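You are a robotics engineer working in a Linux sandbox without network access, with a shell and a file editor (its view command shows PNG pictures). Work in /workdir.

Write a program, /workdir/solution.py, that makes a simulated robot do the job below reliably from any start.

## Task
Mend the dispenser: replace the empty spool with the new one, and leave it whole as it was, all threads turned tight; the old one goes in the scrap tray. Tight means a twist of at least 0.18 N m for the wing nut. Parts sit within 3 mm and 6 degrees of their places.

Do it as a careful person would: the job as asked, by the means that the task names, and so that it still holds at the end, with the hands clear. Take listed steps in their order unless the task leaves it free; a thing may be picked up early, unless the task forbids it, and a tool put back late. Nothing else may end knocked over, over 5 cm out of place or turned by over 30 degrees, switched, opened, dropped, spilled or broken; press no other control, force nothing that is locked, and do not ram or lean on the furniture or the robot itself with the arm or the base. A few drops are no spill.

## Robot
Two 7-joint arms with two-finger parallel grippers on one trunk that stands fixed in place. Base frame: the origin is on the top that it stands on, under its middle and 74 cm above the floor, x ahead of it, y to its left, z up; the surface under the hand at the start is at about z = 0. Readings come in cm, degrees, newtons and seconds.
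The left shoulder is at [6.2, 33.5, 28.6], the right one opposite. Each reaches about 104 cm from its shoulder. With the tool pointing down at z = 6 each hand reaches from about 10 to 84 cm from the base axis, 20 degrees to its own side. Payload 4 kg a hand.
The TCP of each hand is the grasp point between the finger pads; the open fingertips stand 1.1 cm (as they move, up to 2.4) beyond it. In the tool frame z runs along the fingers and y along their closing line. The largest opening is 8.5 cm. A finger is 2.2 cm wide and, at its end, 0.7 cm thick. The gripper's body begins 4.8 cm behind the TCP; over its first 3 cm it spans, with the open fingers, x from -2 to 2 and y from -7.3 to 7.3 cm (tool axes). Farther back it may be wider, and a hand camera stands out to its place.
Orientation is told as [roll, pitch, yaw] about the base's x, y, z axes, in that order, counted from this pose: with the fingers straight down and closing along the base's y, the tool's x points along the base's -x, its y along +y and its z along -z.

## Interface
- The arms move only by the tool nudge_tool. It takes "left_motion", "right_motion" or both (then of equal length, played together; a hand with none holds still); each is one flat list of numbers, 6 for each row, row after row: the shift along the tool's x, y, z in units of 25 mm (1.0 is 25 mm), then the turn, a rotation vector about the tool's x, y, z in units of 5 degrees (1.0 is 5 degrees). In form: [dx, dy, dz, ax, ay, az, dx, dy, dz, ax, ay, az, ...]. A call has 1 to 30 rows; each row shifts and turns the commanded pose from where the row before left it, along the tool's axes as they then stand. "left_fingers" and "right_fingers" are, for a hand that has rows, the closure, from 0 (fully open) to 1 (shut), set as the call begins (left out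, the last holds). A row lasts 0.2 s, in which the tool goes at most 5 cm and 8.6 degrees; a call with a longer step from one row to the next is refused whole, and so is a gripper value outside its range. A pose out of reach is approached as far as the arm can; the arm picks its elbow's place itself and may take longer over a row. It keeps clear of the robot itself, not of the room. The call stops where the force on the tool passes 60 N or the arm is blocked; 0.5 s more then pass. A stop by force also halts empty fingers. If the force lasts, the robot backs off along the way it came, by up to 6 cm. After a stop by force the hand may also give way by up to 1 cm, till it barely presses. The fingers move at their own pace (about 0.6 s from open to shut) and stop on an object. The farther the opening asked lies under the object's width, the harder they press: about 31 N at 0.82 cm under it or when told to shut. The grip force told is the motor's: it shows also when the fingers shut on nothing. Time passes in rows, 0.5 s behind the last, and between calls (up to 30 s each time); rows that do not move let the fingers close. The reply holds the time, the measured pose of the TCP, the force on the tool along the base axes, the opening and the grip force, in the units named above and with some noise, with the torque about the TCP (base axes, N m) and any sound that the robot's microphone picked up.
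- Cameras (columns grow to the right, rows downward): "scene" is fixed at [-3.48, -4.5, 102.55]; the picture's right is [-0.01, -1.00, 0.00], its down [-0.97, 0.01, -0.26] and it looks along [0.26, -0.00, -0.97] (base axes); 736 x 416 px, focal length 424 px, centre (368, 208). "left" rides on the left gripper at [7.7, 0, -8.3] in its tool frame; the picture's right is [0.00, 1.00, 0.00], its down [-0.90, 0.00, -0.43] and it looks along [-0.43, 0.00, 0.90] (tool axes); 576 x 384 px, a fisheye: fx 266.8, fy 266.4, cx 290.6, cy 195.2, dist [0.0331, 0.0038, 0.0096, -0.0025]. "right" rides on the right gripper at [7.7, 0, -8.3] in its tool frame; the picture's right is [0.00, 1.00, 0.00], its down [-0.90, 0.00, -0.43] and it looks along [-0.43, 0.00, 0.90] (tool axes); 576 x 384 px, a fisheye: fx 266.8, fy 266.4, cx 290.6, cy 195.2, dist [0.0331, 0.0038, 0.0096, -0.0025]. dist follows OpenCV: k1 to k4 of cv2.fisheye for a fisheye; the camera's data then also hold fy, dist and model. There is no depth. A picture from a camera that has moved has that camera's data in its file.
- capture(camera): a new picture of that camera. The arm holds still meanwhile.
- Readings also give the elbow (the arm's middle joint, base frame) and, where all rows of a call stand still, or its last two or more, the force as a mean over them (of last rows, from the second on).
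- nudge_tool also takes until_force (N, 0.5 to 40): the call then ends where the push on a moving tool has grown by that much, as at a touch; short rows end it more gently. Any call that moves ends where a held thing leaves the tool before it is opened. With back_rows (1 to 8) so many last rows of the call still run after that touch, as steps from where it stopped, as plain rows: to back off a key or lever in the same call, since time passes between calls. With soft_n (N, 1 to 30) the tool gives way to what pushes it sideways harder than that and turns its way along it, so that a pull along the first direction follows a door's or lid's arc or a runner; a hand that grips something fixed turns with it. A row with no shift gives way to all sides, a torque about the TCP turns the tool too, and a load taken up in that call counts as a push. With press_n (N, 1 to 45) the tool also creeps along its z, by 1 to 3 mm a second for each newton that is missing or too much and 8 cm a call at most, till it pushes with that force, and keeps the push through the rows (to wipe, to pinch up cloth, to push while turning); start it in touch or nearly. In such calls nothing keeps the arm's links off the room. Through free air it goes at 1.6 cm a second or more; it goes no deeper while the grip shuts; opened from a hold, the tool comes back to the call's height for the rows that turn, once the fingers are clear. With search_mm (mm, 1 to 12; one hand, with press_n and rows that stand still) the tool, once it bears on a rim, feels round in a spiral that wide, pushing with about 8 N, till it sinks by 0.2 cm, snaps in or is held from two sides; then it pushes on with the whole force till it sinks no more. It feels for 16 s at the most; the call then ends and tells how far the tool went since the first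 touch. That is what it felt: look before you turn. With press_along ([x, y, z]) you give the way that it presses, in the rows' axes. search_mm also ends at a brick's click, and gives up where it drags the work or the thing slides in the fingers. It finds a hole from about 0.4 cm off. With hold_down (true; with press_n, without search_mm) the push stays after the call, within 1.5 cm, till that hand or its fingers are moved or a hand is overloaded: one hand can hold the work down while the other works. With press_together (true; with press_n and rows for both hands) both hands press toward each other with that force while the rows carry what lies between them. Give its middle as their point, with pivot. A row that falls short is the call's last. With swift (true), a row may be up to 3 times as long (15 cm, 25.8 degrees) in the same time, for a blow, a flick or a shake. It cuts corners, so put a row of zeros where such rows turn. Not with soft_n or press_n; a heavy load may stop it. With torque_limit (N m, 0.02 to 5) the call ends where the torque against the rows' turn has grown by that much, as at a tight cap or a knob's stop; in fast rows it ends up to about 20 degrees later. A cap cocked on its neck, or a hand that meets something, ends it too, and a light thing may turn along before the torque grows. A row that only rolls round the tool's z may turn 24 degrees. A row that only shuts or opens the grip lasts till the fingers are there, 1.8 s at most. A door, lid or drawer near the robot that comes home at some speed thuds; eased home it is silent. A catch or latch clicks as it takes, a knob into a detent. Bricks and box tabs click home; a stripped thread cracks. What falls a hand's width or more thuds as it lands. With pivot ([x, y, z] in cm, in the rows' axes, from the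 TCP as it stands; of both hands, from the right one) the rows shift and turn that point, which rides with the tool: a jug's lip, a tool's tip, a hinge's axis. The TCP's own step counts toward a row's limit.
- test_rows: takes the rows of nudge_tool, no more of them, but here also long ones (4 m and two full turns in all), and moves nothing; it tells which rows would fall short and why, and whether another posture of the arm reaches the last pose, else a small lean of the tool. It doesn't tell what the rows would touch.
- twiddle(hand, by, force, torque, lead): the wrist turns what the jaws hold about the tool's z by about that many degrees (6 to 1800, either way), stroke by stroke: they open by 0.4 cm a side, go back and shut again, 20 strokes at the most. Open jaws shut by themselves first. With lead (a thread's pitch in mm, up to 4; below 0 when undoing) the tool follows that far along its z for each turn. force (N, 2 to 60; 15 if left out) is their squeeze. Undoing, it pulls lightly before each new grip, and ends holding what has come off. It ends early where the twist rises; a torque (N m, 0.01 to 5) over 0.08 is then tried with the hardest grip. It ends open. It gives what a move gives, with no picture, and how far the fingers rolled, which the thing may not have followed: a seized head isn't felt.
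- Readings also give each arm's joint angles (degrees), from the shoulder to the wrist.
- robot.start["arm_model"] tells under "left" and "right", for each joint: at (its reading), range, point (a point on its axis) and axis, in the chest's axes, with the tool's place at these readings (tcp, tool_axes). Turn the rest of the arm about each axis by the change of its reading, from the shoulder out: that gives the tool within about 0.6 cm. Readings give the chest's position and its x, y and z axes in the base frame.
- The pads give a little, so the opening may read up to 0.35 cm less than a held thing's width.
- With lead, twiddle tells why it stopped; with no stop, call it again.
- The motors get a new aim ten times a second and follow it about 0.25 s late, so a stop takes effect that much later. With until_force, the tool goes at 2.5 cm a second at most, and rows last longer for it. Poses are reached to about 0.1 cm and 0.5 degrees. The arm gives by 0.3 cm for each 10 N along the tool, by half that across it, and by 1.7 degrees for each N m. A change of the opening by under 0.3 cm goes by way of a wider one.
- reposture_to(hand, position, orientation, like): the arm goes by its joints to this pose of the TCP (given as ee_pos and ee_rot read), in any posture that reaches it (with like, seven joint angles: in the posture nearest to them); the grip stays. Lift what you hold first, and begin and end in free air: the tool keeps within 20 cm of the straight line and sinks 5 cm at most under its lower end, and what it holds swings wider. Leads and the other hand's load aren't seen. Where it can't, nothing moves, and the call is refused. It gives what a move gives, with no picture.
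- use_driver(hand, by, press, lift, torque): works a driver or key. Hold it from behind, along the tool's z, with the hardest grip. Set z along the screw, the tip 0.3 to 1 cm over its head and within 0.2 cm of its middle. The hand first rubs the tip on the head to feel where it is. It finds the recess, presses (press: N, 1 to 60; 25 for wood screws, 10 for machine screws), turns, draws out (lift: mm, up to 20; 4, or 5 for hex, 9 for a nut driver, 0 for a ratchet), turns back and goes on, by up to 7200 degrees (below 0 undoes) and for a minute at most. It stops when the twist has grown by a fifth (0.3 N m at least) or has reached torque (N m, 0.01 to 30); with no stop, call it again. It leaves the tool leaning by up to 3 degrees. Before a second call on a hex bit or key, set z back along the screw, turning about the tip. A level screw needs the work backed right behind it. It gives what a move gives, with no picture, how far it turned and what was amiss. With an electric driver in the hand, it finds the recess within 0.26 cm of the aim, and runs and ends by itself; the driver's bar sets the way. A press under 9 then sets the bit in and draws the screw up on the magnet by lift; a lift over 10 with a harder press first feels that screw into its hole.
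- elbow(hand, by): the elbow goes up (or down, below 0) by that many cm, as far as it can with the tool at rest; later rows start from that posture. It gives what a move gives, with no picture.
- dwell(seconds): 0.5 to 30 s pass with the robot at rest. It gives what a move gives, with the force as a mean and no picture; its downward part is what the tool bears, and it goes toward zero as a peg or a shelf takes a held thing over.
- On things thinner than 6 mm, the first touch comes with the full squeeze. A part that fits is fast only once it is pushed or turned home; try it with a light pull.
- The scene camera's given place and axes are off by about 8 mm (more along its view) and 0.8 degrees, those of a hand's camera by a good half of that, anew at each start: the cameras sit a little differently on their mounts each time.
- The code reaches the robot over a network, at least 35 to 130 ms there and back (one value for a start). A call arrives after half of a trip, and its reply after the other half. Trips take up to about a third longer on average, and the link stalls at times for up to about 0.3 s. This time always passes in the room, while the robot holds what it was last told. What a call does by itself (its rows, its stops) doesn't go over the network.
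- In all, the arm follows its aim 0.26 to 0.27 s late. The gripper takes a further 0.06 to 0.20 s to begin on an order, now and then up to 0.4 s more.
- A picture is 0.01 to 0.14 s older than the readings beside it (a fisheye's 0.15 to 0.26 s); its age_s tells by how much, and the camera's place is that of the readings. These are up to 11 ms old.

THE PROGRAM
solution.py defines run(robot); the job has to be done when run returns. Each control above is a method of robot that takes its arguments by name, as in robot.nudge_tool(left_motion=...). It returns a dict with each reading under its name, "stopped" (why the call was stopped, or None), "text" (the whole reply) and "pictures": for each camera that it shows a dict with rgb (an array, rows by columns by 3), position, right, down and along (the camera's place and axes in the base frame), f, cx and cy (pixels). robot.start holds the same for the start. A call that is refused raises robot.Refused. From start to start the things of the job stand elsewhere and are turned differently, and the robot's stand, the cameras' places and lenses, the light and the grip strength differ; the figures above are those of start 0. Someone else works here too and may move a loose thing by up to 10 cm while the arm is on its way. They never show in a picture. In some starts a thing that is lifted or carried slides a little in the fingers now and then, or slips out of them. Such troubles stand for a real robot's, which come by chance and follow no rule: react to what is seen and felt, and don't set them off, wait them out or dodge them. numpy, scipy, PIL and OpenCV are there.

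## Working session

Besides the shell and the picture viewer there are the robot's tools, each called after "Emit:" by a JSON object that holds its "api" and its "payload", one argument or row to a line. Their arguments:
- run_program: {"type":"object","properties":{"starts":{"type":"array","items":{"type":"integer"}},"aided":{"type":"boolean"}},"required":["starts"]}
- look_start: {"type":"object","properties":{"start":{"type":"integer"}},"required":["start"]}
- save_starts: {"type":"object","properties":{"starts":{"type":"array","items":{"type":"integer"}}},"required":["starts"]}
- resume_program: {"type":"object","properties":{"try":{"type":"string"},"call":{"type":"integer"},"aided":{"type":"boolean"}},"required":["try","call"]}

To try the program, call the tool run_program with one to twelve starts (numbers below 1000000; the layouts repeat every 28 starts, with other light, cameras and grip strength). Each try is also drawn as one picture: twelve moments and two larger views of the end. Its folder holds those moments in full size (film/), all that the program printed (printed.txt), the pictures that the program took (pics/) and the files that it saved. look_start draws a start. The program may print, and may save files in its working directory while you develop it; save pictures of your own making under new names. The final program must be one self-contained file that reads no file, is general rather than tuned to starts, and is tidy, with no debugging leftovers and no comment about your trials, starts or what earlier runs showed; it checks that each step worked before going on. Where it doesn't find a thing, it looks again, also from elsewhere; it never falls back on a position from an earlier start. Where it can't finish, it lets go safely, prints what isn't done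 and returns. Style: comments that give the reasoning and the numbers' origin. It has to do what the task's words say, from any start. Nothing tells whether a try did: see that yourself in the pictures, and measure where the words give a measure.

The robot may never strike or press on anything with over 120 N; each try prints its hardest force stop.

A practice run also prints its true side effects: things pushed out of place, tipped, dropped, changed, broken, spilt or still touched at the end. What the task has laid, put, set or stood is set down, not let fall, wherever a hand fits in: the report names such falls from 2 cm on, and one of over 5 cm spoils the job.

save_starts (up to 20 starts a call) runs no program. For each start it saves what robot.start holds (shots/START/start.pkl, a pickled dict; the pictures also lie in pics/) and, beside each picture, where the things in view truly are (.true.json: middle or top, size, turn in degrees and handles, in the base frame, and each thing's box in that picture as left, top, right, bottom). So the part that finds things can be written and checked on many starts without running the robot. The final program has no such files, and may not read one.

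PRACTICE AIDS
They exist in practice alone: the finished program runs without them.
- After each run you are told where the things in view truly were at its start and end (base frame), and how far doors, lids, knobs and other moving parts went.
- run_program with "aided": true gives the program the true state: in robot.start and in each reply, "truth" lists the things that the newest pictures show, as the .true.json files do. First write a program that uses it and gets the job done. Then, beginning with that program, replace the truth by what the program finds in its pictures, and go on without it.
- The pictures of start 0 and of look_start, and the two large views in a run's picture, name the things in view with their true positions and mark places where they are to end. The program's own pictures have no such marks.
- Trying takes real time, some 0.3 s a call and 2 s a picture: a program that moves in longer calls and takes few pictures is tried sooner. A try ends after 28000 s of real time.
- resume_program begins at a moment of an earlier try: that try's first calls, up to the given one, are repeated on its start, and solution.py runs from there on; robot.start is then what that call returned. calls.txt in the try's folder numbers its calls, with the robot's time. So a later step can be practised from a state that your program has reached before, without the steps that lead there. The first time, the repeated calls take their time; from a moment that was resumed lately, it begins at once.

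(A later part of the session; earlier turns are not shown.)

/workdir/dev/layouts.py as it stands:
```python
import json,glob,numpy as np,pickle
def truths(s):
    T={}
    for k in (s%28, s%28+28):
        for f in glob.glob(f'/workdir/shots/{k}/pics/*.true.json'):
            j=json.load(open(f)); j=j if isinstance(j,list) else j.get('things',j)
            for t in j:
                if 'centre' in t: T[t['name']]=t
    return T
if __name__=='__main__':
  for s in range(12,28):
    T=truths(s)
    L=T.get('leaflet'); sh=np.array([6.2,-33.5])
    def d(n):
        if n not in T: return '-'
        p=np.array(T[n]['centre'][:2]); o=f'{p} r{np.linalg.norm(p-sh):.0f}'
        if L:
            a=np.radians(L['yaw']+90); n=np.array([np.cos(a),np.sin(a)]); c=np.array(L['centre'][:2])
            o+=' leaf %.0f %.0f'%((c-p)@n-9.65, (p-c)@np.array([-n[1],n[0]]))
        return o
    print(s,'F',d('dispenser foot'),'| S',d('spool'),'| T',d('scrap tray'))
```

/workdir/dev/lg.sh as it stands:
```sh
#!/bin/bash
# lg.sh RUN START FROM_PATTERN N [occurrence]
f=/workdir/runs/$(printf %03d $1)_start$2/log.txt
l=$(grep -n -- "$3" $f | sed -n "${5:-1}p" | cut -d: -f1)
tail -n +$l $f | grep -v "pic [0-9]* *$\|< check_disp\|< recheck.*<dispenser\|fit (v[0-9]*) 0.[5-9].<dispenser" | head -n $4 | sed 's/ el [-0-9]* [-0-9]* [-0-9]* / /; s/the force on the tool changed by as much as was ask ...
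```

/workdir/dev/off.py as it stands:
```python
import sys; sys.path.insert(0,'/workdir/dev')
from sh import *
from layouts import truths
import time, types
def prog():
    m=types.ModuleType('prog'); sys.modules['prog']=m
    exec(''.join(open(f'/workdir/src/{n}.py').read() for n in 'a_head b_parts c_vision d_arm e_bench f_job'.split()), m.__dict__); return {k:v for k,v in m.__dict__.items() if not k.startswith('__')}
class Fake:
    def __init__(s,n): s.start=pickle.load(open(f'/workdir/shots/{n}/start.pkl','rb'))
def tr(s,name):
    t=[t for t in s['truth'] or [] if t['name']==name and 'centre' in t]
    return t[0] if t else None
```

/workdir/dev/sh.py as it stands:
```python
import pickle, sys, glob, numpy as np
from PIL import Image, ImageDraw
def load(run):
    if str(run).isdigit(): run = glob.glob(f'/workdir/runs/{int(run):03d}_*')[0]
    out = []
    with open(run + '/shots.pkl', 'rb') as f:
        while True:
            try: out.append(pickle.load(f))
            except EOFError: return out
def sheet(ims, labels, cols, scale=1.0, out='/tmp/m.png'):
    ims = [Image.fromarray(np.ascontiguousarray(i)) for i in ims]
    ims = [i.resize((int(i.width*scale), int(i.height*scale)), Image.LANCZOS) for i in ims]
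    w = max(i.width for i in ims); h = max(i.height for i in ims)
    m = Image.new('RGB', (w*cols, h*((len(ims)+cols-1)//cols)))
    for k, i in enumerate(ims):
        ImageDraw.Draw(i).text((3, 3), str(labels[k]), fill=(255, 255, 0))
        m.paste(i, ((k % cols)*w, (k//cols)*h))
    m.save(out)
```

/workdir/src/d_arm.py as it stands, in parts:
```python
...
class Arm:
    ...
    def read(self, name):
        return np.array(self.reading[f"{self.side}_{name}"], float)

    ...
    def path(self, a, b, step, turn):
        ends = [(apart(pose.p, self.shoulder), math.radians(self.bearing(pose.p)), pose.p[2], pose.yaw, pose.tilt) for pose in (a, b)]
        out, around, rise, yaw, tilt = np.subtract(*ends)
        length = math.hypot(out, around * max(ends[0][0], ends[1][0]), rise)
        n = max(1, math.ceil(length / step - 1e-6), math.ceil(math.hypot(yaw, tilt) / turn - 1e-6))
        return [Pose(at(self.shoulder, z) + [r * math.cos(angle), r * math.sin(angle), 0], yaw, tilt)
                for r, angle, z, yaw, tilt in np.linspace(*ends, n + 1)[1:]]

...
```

```bash
cd /workdir; python -c "
import pickle
s=pickle.load(open('shots/0/start.pkl','rb'))
print(s['arm_model']['right']['range'])
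"; dev/lg.sh 23 9 "> screw_on" 40
```

```text
[[-175.0, 175.0], [-126.0, 126.0], [-175.0, 175.0], [2.0, 145.0], [-175.0, 175.0], [-117.0, 117.0], [-175.0, 175.0]]
> screw_on
> over_spindle -28.89
383 r n15  p 20.82 -6.06 13.56 r 0.0 0.2 -29.0 F 0.4 0.6 0.0 Tz 0.03 gap 1.7 q7 31 N(20.9 -6.1 12.0 y151 t1) dH[-0.06 0.00 -0.05]
fit (v29) 0.35<nut 21.66 -6.52 10.51 h-28 l1 err 0.76 -0.42 tz 12.0 ty 151.0 tt 1> share 0.00 
< in_hand v29 <nut -0.60 -0.00 2.66 h176 l180 err -21.50 6.10 tz 12.0 ty 151.0 tt 1> = <nut -0.97 -0.00 3.05 h179 l180 err -21.87 6.10 tz 12.0 ty 151.0 tt 1> [0.1s]
384 r n1  p 20.61 -5.85 13.54 r 0.0 0.2 -29.1 F -0.1 0.3 0.2 Tz 0.0 gap 1.7 q7 31 N(20.6 -5.9 12.0 y151 t1) dH[0.38 -0.05 -0.46]
385 r n2  p 20.51 -5.81 13.53 r 0.0 0.2 -29.1 F 0.0 0.1 -0.1 Tz -0.01 gap 1.7 q7 30 N(20.6 -5.8 11.9 y151 t1) dH[0.33 0.05 -0.37]
387 r n9 {'until': 4} p 20.44 -5.86 12.56 r 0.0 0.2 -29.1 F -0.7 -0.9 -0.2 Tz 0.01 gap 1.7 q7 29 N(20.5 -5.9 10.9 y151 t1) dH[0.33 -0.01 -0.34] stop 7 : FORCE
392 r n22 {'press': 5, 'torqu': 0.25} p 20.46 -5.70 12.51 r -0.1 0.0 151.0 F -1.8 2.2 5.5 Tz -0.02 gap 1.7 q7 -108 N(20.4 -5.7 10.9 y-29 t0) dH[0.35 0.03 -0.39]
393 r n4  p 20.46 -5.85 12.61 r 0.4 -0.1 151.3 F -0.7 -0.7 0.7 Tz -0.01 gap 1.7 q7 -107 N(20.4 -5.8 11.0 y-29 t1) dH[0.33 -0.03 -0.39]
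< engaged = False [0.0s]
395 r n3 {'right': 0.34} p 20.45 -5.84 12.61 r 0.5 0.4 151.3 F -0.1 0.1 0.4 Tz 0.01 gap 5.62 q7 -108 N(15.1 -6.5 2.5 y-104 t93) dH[-4.04 3.06 8.11]
398 r n15  p 20.85 -6.11 12.31 r -0.3 -0.2 -28.4 F 0.0 0.7 -0.5 Tz 0.01 gap 5.62 q7 34  dH[5.31 -3.03 7.81]
399 r n2  p 20.85 -6.10 12.51 r -0.3 -0.2 -28.9 F 0.5 0.3 1.1 Tz 0.02 gap 5.62 q7 34  dH[5.28 -3.08 8.01]
401 r n3 {'right': 1.0} p 20.85 -6.10 12.50 r -0.3 -0.2 -28.9 F -0.3 0.2 -0.3 Tz -0.02 gap 0.02 q7 34  dH[5.28 -3.08 8.00]
! screw_on Trouble('the fingers missed the hub of the nut')
> recover nut
402 r n3 {'right': 0.34} p 20.75 -6.09 12.48 r -0.1 -0.3 -29.0 F 0.3 0.2 0.5 Tz -0.01 gap 5.61 q7 33 
403 r n2  p 20.80 -5.70 17.59 r 0.1 -0.2 -28.9 F -0.7 0.0 0.0 Tz 0.01 gap 5.61 q7 39 
> pick nut
> find nut [20.9 -6.1 0.0]
405 r n5 {'right': 0.0} p 20.89 -5.99 18.02 r 0.0 -0.2 -33.9 F -0.7 0.2 -0.3 Tz 0.0 gap 8.5 q7 36 
< candidates v30 nut [20.9 -6.1 18.0] 24.00 = (<nut 39.81 12.54 1.31 h-150 l90 err 24.71 19.04 tz 2.5 ty -104.0 tt 93>, <nut 35.07 8.95 1.31 h180 l90 err 19.97 15.45 tz 2.5 ty -104.0 tt 93>,
> inspect <nut 39.81 12.54 1.31 h-150 l90 err 24.71 19.04 tz 2.5 ty -104.0 tt 93>
430 r n14 {'right': 0.0} p 39.95 12.47 8.94 r -0.1 -0.1 -51.6 F -0.1 0.2 -0.1 Tz 0.01 gap 8.5 q7 40 
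433 r n13 {'right': 0.0} p 39.75 12.52 9.07 r 0.0 0.0 -126.7 F 1.2 0.1 0.0 Tz 0.02 gap 8.5 q7 -27 
436 r n13 {'right': 0.0} p 39.81 12.54 6.96 r 0.0 -0.1 158.6 F -0.1 0.4 0.0 Tz 0.0 gap 8.5 q7 -93 
fit (v31, v32, v33) -0.01<nut 36.61 11.49 1.23 h-167 l82 err 21.51 17.99 tz 2.5 ty -104.0 tt 93> share 0.00 
fit (v31, v32, v33) -0.01<nut 36.95 12.77 1.85 h-26 l83 err 21.85 19.27 tz 2.5 ty -104.0 tt 93> share 0.00 
fit (v31, v32, v33) 0.13<nut 36.43 11.31 0.76 h-145 l113 err 21.33 17.81 tz 2.5 ty -104.0 tt 93> share 0.00 
fit (v31, v32, v33) 0.08<nut 36.56 9.75 1.52 h-53 l118 err 21.46 16.25 tz 2.5 ty -104.0 tt 93> share 0.00 
fit (v31, v32, v33) 0.06<nut 35.74 8.55 1.25 h-135 l120 err 20.64 15.05 tz 2.5 ty -104.0 tt 93> share 0.00 
fit (v31, v32, v33) 0.12<nut 36.61 9.29 1.29 h148 l19 err 21.51 15.79 tz 2.5 ty -104.0 tt 93> share 0.00 
> inspect <nut 35.07 8.95 1.31 h180 l90 err 19.97 15.45 tz 2.5 ty -104.0 tt 93>
446 r n7 {'right': 0.0} p 35.00 9.01 9.11 r -0.1 -0.1 160.3 F -0.1 0.2 -0.4 Tz -0.03 gap 8.5 q7 -95 
450 r n13 {'right': 0.0} p 35.03 8.98 9.09 r 0.1 0.0 -124.7 F -1.0 0.5 0.0 Tz -0.01 gap 8.5 q7 -33 
453 r n13 {'right': 0.0} p 35.05 8.85 9.14 r 0.1 0.0 -49.8 F 0.5 0.1 0.5 Tz 0.0 gap 8.5 q7 33 
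fit (v34, v35, v36) 0.33<nut 36.15 12.35 0.78 h-85 l81 err 21.05 18.85 tz 2.5 ty -104.0 tt 93> share 0.00 
fit (v34, v35, v36) 0.24<nut 35.76 11.39 1.10 h-165 l94 err 20.66 17.89 tz 2.5 ty -104.0 tt 93> share 0.00 
fit (v34, v35, v36) 0.25<nut 36.20 12.19 0.92 h-93 l85 err 21.10 18.69 tz 2.5 ty -104.0 tt 93> share 0.00 
```

```bash
cd /workdir; python - <<'E'
import glob,re,pickle,numpy as np,json,os
for d in sorted(glob.glob('runs/0*_start*')):
    if not os.path.exists(d+'/log.txt'): continue
    n=int(d.split('start')[1])
    L=open(d+'/log.txt').read().split('\n')
    ctx=''; last={}
    for i,l in enumerate(L):
        m=re.match(r'\s*> (shift|survey) ?(.*)',l)
        if m: ctx=l.strip()[:30]
        for k in 'STF':
            m=re.search(k+r'\(([-\d.]+) ([-\d.]+) ([-\d.]+) y',l)
            if m:
                p=np.array(list(map(float,m.groups())))
                if k in last and np.linalg.norm((p-last[k])[:2])>2 and abs(p[2]-last[k][2])<0.3 and p[2]<3.2 + 2*(k=='F'): print(d,k,ctx,i,last[k],p)
                last[k]=p
        m=re.search(r'<new spool.* err ([-\d.]+) ([-\d.]+)',l)
    
E
grep -l "> find new spool" runs/02*/log.txt | while read f; do echo $f $(grep -c "> find new spool" $f); done
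```

```text
runs/013_start10 S  26 [ 24.1 -60.6   2.9] [ 17.8 -59.5   2.7]
runs/015_start33 S  179 [ 18.4 -75.7   2.9] [ 11.5 -76.2   2.7]
runs/015_start37 S  192 [ 39.  -11.5   2.9] [ 36.6 -20.    2.9]
runs/015_start39 S  179 [ 36.3 -16.3   2.9] [ 30.7 -12.9   2.9]
runs/020_start0/log.txt 2
runs/020_start26/log.txt 1
runs/022_start0/log.txt 1
runs/022_start1/log.txt 1
runs/022_start2/log.txt 1
runs/022_start26/log.txt 1
runs/022_start3/log.txt 1
runs/022_start5/log.txt 1
runs/023_start1/log.txt 1
runs/023_start10/log.txt 1
runs/023_start12/log.txt 1
runs/023_start15/log.txt 1
runs/023_start21/log.txt 3
runs/023_start26/log.txt 1
runs/023_start4/log.txt 2
runs/023_start5/log.txt 1
runs/023_start6/log.txt 1
runs/023_start7/log.txt 1
runs/023_start8/log.txt 1
runs/023_start9/log.txt 1
```

```bash
cd /workdir; for r in 020_start0 023_start4; do echo == $r; grep -n "find new spool\|< inspect.*new spool\|shift new\|recheck.*new spool" runs/$r/log.txt | cut -c1-260; done; for r in 013_start10 015_start33 015_start37; do echo == $r; grep -n "S(" runs/$r/log.txt | cut -c1-200 | head -5; done
```

```text
== 020_start0
41: > find new spool [26.5 -6.3 0.0] ((v1, [26.5 -6.3 0.0], 42), (v2, [26.5 -6.3 0.0], 42), (v3, [26.5 -6.3 0.0], 42), (vs, [34.0 -33.0 38.0], 60))
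56:  < inspect = <new spool 11.94 -19.10 2.90 h5 l0 err -0.06 0.00 tz 2.9 ty -33.0 tt 0> [2.6s]
362:> shift new spool method
368:  < recheck v43 <new spool 11.94 -19.10 2.90 h5 l0 err 6.34 -2.10 tz 2.9 ty -31.0 tt 0> = None [0.1s]
369:  > find new spool [11.9 -19.1 2.9]
389:   < inspect = <new spool 5.53 -16.99 2.90 h5 l0 err -0.07 0.01 tz 2.9 ty -31.0 tt 0> [5.4s]
396:  < recheck v49 <new spool 5.53 -16.99 2.90 h5 l0 err -0.07 0.01 tz 2.9 ty -31.0 tt 0> = <new spool 5.55 -17.01 2.90 h4 l0 err -0.05 -0.01 tz 2.9 ty -31.0 tt 0> [0.2s]
== 023_start4
41: > find new spool [24.7 2.7 0.0] ((v1, [24.7 2.7 0.0], 42), (v2, [24.7 2.7 0.0], 42), (v3, [24.7 2.7 0.0], 42), (vs, [34.0 -33.0 38.0], 60))
56:  < inspect = <new spool 29.63 -13.18 2.90 h-7 l0 err -0.07 0.02 tz 2.9 ty 98.0 tt 0> [3.1s]
196:> shift new spool method
202:  < recheck v19 <new spool 29.63 -13.18 2.90 h-7 l0 err 8.63 -3.88 tz 2.9 ty 100.0 tt 0> = None [0.1s]
203:  > find new spool [29.6 -13.2 2.9]
223:   < inspect = <new spool 20.92 -9.29 2.90 h4 l0 err -0.08 0.01 tz 2.9 ty 100.0 tt 0> [3.7s]
229:  < recheck v25 <new spool 20.92 -9.29 2.90 h4 l0 err -0.08 0.01 tz 2.9 ty 100.0 tt 0> = <new spool 20.91 -9.31 2.90 h4 l0 err -0.09 -0.01 tz 2.9 ty 100.0 tt 0> [0.1s]
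257:  < recheck v28 <new spool 24.74 2.73 5.00 h0 l0 err -0.06 0.03 tz 5.0 ty 144.0 tt 0> = <new spool 24.72 2.70 5.00 h-0 l0 err -0.08 -0.00 tz 5.0 ty 144.0 tt 0> [0.1s]
== 013_start10
1:1 l n1  p 45.98 -0.38 38.02 e 0.00 0.03 0.02 r 0.0 0.0 0.0 F -0.3 -0.6 0.2 T 0.02 -0.01 -0.02 gap 8.49 0N q3,4,7 2 53 141 F(34.6 -44.4 4.9 y-78 t0) S(24.1 -60.6 2.9 y101 t0) D(34.6 -44.4 8.5 y-78 t0
27:33 r n7  p 24.19 -60.53 19.04 e 0.09 0.07 0.04 r 0.1 -0.1 123.1 F 0.0 -0.7 0.4 T -0.02 0.03 0.02 gap 0.0 34N q3,4,7 -7 117 -2 S(17.8 -59.5 2.7 y78 t90) stopped in row 7 (right hand): the held thing
== 015_start33
1:1 l n1  p 46.01 -1.92 38.03 e 0.07 -0.05 0.03 r 0.0 0.0 0.0 F -0.6 -0.5 0.3 T -0.01 -0.04 -0.05 gap 8.52 0N q3,4,7 2 50 140 F(23.3 -58.6 4.9 y-139 t0) S(18.3 -75.7 2.9 y116 t0) D(23.3 -58.6 8.5 y-13
179:226 r n3 g0.0  p 18.36 -75.71 6.02 e 0.06 -0.01 0.02 r 0.3 0.0 105.7 F -0.6 -0.1 -0.1 T -0.02 0.04 0.04 gap 5.5 44N q3,4,7 -38 105 -34 S(18.4 -75.7 2.9 y115 t0)
180:228 r n4  p 18.42 -75.61 18.02 e 0.12 0.09 0.02 r 0.3 0.2 105.8 F 0.5 0.0 -0.1 T -0.01 0.02 -0.02 gap 0.0 32N q3,4,7 -46 97 -26 S(11.5 -76.2 2.7 y104 t90) stopped in row 4 (right hand): the held t
== 015_start37
1:1 l n1  p 36.55 8.95 38.21 e 0.00 0.03 0.21 r -0.1 0.0 0.0 F 0.2 -1.0 -0.9 T -0.01 0.00 0.00 gap 8.51 0N q3,4,7 -22 81 138 F(20.8 -6.0 4.9 y-155 t0) S(39.0 -11.5 2.9 y1 t0) D(20.8 -6.0 8.5 y-155 t0)
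193:248 r n5  p 38.87 -11.25 11.13 e -0.13 0.25 0.13 r -0.1 0.1 -146.7 F 0.2 0.0 -0.6 T -0.01 0.02 0.03 gap 8.05 0N q3,4,7 -44 112 -32 S(36.6 -20.0 2.9 y2 t0)
200:255 r n4  p 36.39 -19.94 18.06 e -0.21 0.06 0.06 r -0.2 0.1 -146.7 F -0.6 0.1 -0.6 T 0.03 0.01 -0.05 gap 5.38 34N q3,4,7 -56 117 -14 S(36.4 -19.9 15.0 y2 t0)
201:257 r n9  p 20.74 -6.07 17.06 e -0.06 -0.07 0.06 r 0.1 0.0 -118.5 F -0.4 0.0 -0.9 T 0.02 0.01 0.02 gap 5.38 34N q3,4,7 -62 122 -29 S(20.8 -6.1 14.0 y30 t0)
204:258 r n1  p 20.66 -6.14 18.05 e -0.14 -0.14 0.05 r 0.1 0.0 -118.5 F -0.6 -0.2 -0.4 T 0.00 -0.01 -0.01 gap 5.38 34N q3,4,7 -64 121 -27 S(20.7 -6.1 15.0 y30 t0)
```

```bash
cd /workdir; for r in 020_start0 023_start4; do echo == $r; grep -n "S(" runs/$r/log.txt | cut -c1-200 | head -2; done; python - <<'E'
import sys; sys.path.insert(0,'dev')
from off import *
for r in ('020_start0','023_start4'):
    print(r,[(i,tr(s,'spool')['centre'][:2]) for i,s in enumerate(load('runs/'+r)) if tr(s,'spool')][:22])
E
```

```text
== 020_start0
365:  563 r n18 {'right': 0.15} p 12.05 -18.71 9.41 r 0.2 -24.3 -113.2 F 0.5 -0.1 0.9 Tz -0.02 gap 7.21 q7 -3 el 14 -18 67 S(5.6 -17.0 2.9 y-31 t0)
401:  615 r n3 {'right': 1.0} p 5.87 -16.70 5.93 r 0.2 -23.9 -128.5 F 0.4 0.2 -0.3 Tz -0.02 gap 5.52 q7 -17 el 15 -14 65 S(5.6 -17.1 2.9 y-30 t0)
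== 023_start4
199:  280 r n18 {'right': 0.15} p 29.74 -13.39 9.03 r 0.1 0.1 -140.1 F -0.4 -0.4 -0.2 Tz 0.01 gap 7.15 q7 -12 el 21 -26 67 S(21.0 -9.3 2.9 y100 t0)
237:  315 r n2  p 20.86 -9.37 7.94 r -0.1 -0.2 -122.3 F -0.1 0.4 0.3 Tz 0.02 gap 5.42 q7 -24 el 20 -23 67 S(20.9 -9.3 4.8 y100 t0) dH[0.10 0.00 0.05]
020_start0 [(0, [12.0, -19.1]), (1, [12.0, -19.1]), (2, [12.0, -19.1]), (3, [12.0, -19.1]), (4, [12.0, -19.1]), (5, [12.0, -19.1]), (6, [12.0, -19.1]), (7, [12.0, -19.1]), (8, [12.0, -19.1]), (9, [12.0, -19.1]), (10, [12.0, -19.1]), (11, [12.0, -19.1]), (12, [12.0, -19.1]), (13, [12.0, -19.1]), (14, [12.0, -19.1]), (15, [12.0, -19.1]), (16, [12.0, -19.1]), (17, [12.0, -19.1]), (18, [12.0, -19.1]), (19, [12.0, -19.1]), (20, [12.0, -19.1]), (21, [12.0, -19.1])]
023_start4 [(0, [29.7, -13.2]), (1, [29.7, -13.2]), (2, [29.7, -13.2]), (3, [29.7, -13.2]), (4, [29.7, -13.2]), (5, [29.7, -13.2]), (6, [29.7, -13.2]), (7, [29.7, -13.2]), (8, [29.7, -13.2]), (9, [29.7, -13.2]), (10, [29.7, -13.2]), (11, [29.7, -13.2]), (12, [29.7, -13.2]), (13, [29.7, -13.2]), (14, [29.7, -13.2]), (15, [29.7, -13.2]), (16, [29.7, -13.2]), (17, [29.7, -13.2]), (18, [29.7, -13.2]), (19, [21.0, -9.3]), (20, [21.0, -9.3]), (21, [21.0, -9.3])]
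```

```bash
cd /workdir; grep -n "left the tool" runs/0*/log.txt | sed 's/F [-0-9. ]* T.*gap/gap/; s/ r [-0-9. ]*//; s/stopped in//; s/the held thing.*//; s/el [-0-9 ]*//' | cut -c1-220; dev/lg.sh 23 21 "> recover new" 75 | grep -v "^fit" | cut -c1-170
```

```text
runs/013_start10/log.txt:27:33n7  p 24.19 -60.53 19.04 e 0.09 0.07 0.04 r 0.1 -0.1 123.1 gap 0.0 34N q3,4,7 -7 117 -2 S(17.8 -59.5 2.7 y78 t90)  row 7 (right hand): 
runs/015_start29/log.txt:96:156n4  p 31.20 -76.22 14.79 e -0.27 0.12 2.79 r 0.2 -0.6 120.1 gap 0.0 34N q3,4,7 -41 87 -24 N(31.4 -76.6 1.1 y-61 t0)  row 3 (right hand): 
runs/015_start33/log.txt:180:228n4  p 18.42 -75.61 18.02 e 0.12 0.09 0.02 r 0.3 0.2 105.8 gap 0.0 32N q3,4,7 -46 97 -26 S(11.5 -76.2 2.7 y104 t90)  row 4 (right hand): 
runs/015_start34/log.txt:78:148n16  p 21.86 -52.17 14.30 e 14.68 8.43 0.30 r 0.0 0.3 -140.3 gap 0.0 16N q3,4,7 -87 133 35   row 1 (right hand): 
runs/015_start38/log.txt:97:157n8  p 34.85 -44.11 14.13 e 0.25 0.29 0.13 r 0.4 0.3 158.6 gap 0.01 29N q3,4,7 -47 124 -26 N(37.6 -54.5 1.1 y-35 t0) heard: thud  row 8 (right hand): 
runs/022_start3/log.txt:197:   340n17  p 29.56 -19.15 10.08 r 0.1 -0.1 -117.8 gap 0.01 q7 10 N(31.6 -21.5 0.9 y176 t90) dH[2.03 -8.53 -4.22]  row 10 : 
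runs/022_start3/log.txt:198:  ! set_down Trouble(' row 10 (right hand): 
runs/022_start3/log.txt:199: ! park Trouble(' row 10 (right hand): 
runs/023_start10/log.txt:154:   233n22  p 47.76 -21.90 5.57 r -0.3 -0.3 -165.1 gap 0.0 q7 -22 D(47.4 -22.9 0.6 y-60 t0) dH[-0.43 0.90 2.94]  row 22 : 
runs/023_start10/log.txt:155:  ! set_down Trouble(' row 22 (right hand): 
runs/023_start10/log.txt:156: ! park Trouble(' row 22 (right hand): 
runs/023_start21/log.txt:212:   297n18  p 27.31 -53.23 13.04 r 0.0 -7.4 136.4 gap 0.01 q7 8 S(31.7 -54.3 2.8 y135 t90) N(36.2 -56.3 1.1 y-38 t0) dH[4.81 -2.25 6.53]  row 9 : 
runs/023_start21/log.txt:213:  ! over_spindle Trouble(' row 9 (right hand): 
runs/023_start21/log.txt:214: ! thread Trouble(' row 9 (right hand): 
runs/023_start21/log.txt:291:   370n16  p 26.24 -50.65 13.44 r 0.2 -7.8 138.7 gap 0.0 q7 11 S(17.8 -55.3 2.7 y-40 t90) dH[-2.12 9.03 8.12]  row 9 : 
runs/023_start21/log.txt:292:  ! over_spindle Trouble(' row 9 (right hand): 
runs/023_start21/log.txt:293: ! thread Trouble(' row 9 (right hand): 
runs/023_start5/log.txt:132:   221n20  p 7.63 -61.24 5.77 r -0.2 0.1 92.7 gap 0.0 q7 -32 N(7.9 -61.4 1.1 y-85 t0) dH[0.12 -0.25 2.98]  row 20 : 
runs/023_start5/log.txt:133:  ! set_down Trouble(' row 20 (right hand): 
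runs/023_start5/log.txt:134: ! park Trouble(' row 20 (right hand): 
> recover new spool
298 r n3 {'right': 0.34} p 27.28 -53.24 13.02 r 0.0 -7.4 136.4 F 0.2 -0.8 0.3 Tz 0.0 gap 5.57 q7 8 
300 r n2  p 27.52 -53.11 17.90 r 0.0 -7.3 136.3 F 0.7 0.4 -0.2 Tz -0.02 gap 5.57 q7 5 
> pick new spool
> find new spool [27.3 -53.2 0.0]
304 r n15 {'right': 0.0} p 27.32 -53.24 18.03 r 0.1 0.1 51.6 F 0.4 -0.3 -1.0 Tz -0.01 gap 8.56 q7 -78 
< candidates v21 new spool [27.3 -53.2 18.0] 24.00 = (<new spool 31.60 -54.30 2.81 h132 l90 err -0.10 0.00 tz 2.8 ty 135.0 tt 90>) [0.9s]
> inspect <new spool 31.60 -54.30 2.81 h132 l90 err -0.10 0.00 tz 2.8 ty 135.0 tt 90>
307 r n6 {'right': 0.0} p 31.68 -54.23 14.53 r 0.2 0.1 65.3 F -0.3 -0.8 -0.3 Tz 0.0 gap 8.56 q7 -64 
310 r n13 {'right': 0.0} p 31.63 -54.42 14.31 r 0.2 -0.1 140.4 F -0.7 0.2 0.7 Tz -0.02 gap 8.56 q7 4 
314 r n13 {'right': 0.0} p 31.62 -54.38 14.26 r 0.2 0.0 -144.8 F 0.4 0.4 0.0 Tz 0.01 gap 8.56 q7 70 
< inspect = <new spool 31.71 -54.37 2.83 h137 l88 err 0.01 -0.07 tz 2.8 ty 135.0 tt 90> [3.7s]
< find = <new spool 31.71 -54.37 2.83 h137 l88 err 0.01 -0.07 tz 2.8 ty 135.0 tt 90> [4.9s]
< choose generator = (P[31.2 -54.7 3.5 y-148 t-45], (8.45, False, False)) [0.4s]
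320 r n10 {'right': 0.01} p 31.09 -54.65 8.88 r 0.2 45.0 -148.2 F -0.2 -0.9 0.1 Tz 0.0 gap 8.56 q7 124 
< recheck v25 <new spool 31.71 -54.37 2.83 h137 l88 err 0.01 -0.07 tz 2.8 ty 135.0 tt 90> = <new spool 31.78 -54.38 2.83 h136 l88 err 0.08 -0.08 tz 2.8 ty 135.0 tt 90> [0
322 r n1  p 31.09 -54.66 8.88 r 0.2 45.0 -148.2 F 0.6 0.2 0.4 Tz -0.03 gap 8.56 q7 124 
323 r n2  p 31.09 -54.64 8.77 r 0.2 45.0 -148.2 F 0.1 -0.9 -1.1 Tz 0.06 gap 8.56 q7 124 
324 r n2  p 31.18 -54.74 8.87 r 0.2 45.0 -148.2 F 0.7 0.0 0.2 Tz 0.02 gap 8.56 q7 124 
328 r n17 {'until': 6} p 31.22 -54.78 3.38 r 0.2 45.0 -148.2 F 0.2 0.3 -0.3 Tz 0.01 gap 8.56 q7 126 
330 r n3 {'right': 1.0} p 31.22 -54.78 3.40 r 0.2 45.0 -148.2 F -0.5 0.8 0.4 Tz 0.0 gap 5.07 q7 126 S(31.6 -54.5 2.7 y123 t90) N(36.5 -56.8 1.1 y-14 t0)
< in_hand v26 <new spool 0.04 0.00 0.85 h-100 l135 err -31.56 54.50 tz 2.7 ty 123.0 tt 90> = None [0.1s]
331 r n2  p 31.27 -54.78 5.39 r 0.2 45.0 -148.2 F -0.1 0.1 -0.9 Tz 0.01 gap 5.07 q7 125 S(31.7 -54.5 4.7 y123 t90) dH[-0.17 -0.01 0.00]
< pick = False [5.7s]
> park
> set_down [23.2 -59.5 0.0]
< choose generator = (P[23.5 -59.9 4.0 y-237 t43], None) [0.3s]
336 r n19  p 23.57 -60.10 6.98 r -0.2 -43.3 123.1 F 0.0 -0.5 -0.8 Tz -0.03 gap 5.07 q7 22 S(23.2 -59.5 6.5 y109 t178) dH[-0.23 -0.01 -0.01]
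339 r n14 {'until': 4} p 23.49 -60.07 3.52 r -0.2 -43.4 123.1 F -0.6 0.1 0.0 Tz 0.02 gap 5.07 q7 22 S(23.1 -59.5 3.0 y109 t178) dH[-0.19 0.02 0.00] stop 14 : FORCE
341 r n3 {'right': 0.22} p 23.49 -60.08 3.52 r -0.2 -43.4 123.1 F 0.6 0.1 0.7 Tz -0.01 gap 6.68 q7 22 S(23.1 -59.6 2.9 y108 t180) dH[-0.06 0.07 0.03]
342 r n5  p 23.64 -60.06 9.88 r -0.1 -43.3 123.1 F 0.4 0.0 0.2 Tz 0.02 gap 6.68 q7 21 
> inspect <new spool 23.19 -59.61 2.87 h32 l15 err 0.09 -0.01 tz 2.9 ty 108.0 tt 180>
346 r n15 {'right': 0.0} p 23.25 -59.61 14.83 r 0.2 -0.1 -162.1 F 0.2 -0.5 0.5 Tz -0.02 gap 8.52 q7 83 
350 r n13 {'right': 0.0} p 23.21 -59.65 14.78 r 0.0 0.0 123.0 F 0.2 0.4 -0.4 Tz -0.01 gap 8.52 q7 16 
353 r n13 {'right': 0.0} p 23.24 -59.57 14.82 r -0.1 0.1 48.0 F 0.8 -0.4 -0.3 Tz 0.0 gap 8.52 q7 -48 
< inspect = <new spool 23.09 -59.62 2.90 h4 l0 err -0.01 -0.02 tz 2.9 ty 108.0 tt 180> [3.3s]
> pick new spool
< choose generator = (P[23.2 -59.7 6.0 y-237 t8], (7.19, False, True)) [0.7s]
360 r n13 {'right': 0.15} p 23.17 -59.66 8.92 r 0.4 -8.0 122.6 F -0.2 -0.2 0.0 Tz -0.02 gap 7.24 q7 19 
< recheck v30 <new spool 23.09 -59.62 2.90 h4 l0 err -0.01 -0.02 tz 2.9 ty 108.0 tt 180> = <new spool 23.12 -59.62 2.90 h4 l0 err 0.02 -0.02 tz 2.9 ty 108.0 tt 180> [0.1s
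362 r n1  p 23.18 -59.67 8.94 r 0.4 -8.0 122.6 F -0.5 -0.2 0.0 Tz 0.01 gap 7.24 q7 19 
365 r n12 {'until': 6} p 23.21 -59.65 5.86 r 0.4 -8.1 122.6 F 0.6 0.0 -0.3 Tz -0.01 gap 7.24 q7 22 
366 r n3 {'right': 1.0} p 23.22 -59.66 5.91 r 0.2 -8.1 122.7 F -0.3 -0.2 -0.2 Tz 0.0 gap 5.54 q7 22 S(23.2 -59.5 2.9 y108 t180)
< in_hand v31 <new spool 0.33 0.00 2.99 h-61 l172 err -22.87 59.50 tz 2.9 ty 108.0 tt 180> = <new spool 0.45 0.00 2.89 h-61 l172 err -22.75 59.50 tz 2.9 ty 108.0 tt 180> 
368 r n2  p 23.30 -59.74 8.02 r 0.2 -8.1 122.7 F -0.9 0.3 -1.0 Tz -0.03 gap 5.54 q7 20 S(23.3 -59.6 5.0 y108 t180) dH[-0.03 -0.09 0.01]
< pick = True [1.0s]
> thread
> over_spindle
< choose generator = (P[26.1 -43.8 8.0 y-208 t8], None) [0.2s]
370 r n16  p 26.24 -50.65 13.44 r 0.2 -7.8 138.7 F -0.4 0.1 -0.1 Tz 0.0 gap 0.0 q7 11 S(17.8 -55.3 2.7 y-40 t90) dH[-2.12 9.03 8.12] stop 9 : the held thing left the tool
! over_spindle Trouble('stop 9 (right hand): the held thing left the tool; the commanded pose is now the measured one')
! thread Trouble('stop 9 (right hand): the held thing left the tool; the commanded pose is now the measured one')
> recover new spool
372 r n3 {'right': 0.34} p 26.26 -50.67 13.57 r 0.2 -7.8 138.7 F -0.1 -0.1 -0.7 Tz 0.01 gap 5.59 q7 11 
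372 r n2  p 26.21 -50.81 18.62 r 0.2 -7.7 138.6 F 0.3 0.2 -0.6 Tz 0.03 gap 5.59 q7 6 
> pick new spool
> find new spool [26.2 -50.6 0.0]
377 r n15 {'right': 0.0} p 26.13 -50.79 18.07 r 0.3 0.2 53.9 F 0.5 0.5 0.6 Tz 0.01 gap 8.53 q7 -79 
< candidates v32 new spool [26.2 -50.6 18.0] 24.00 = (<new spool 17.84 -55.53 2.81 h144 l90 err 0.04 -0.23 tz 2.7 ty -40.0 tt 90>) [1.4s]
```

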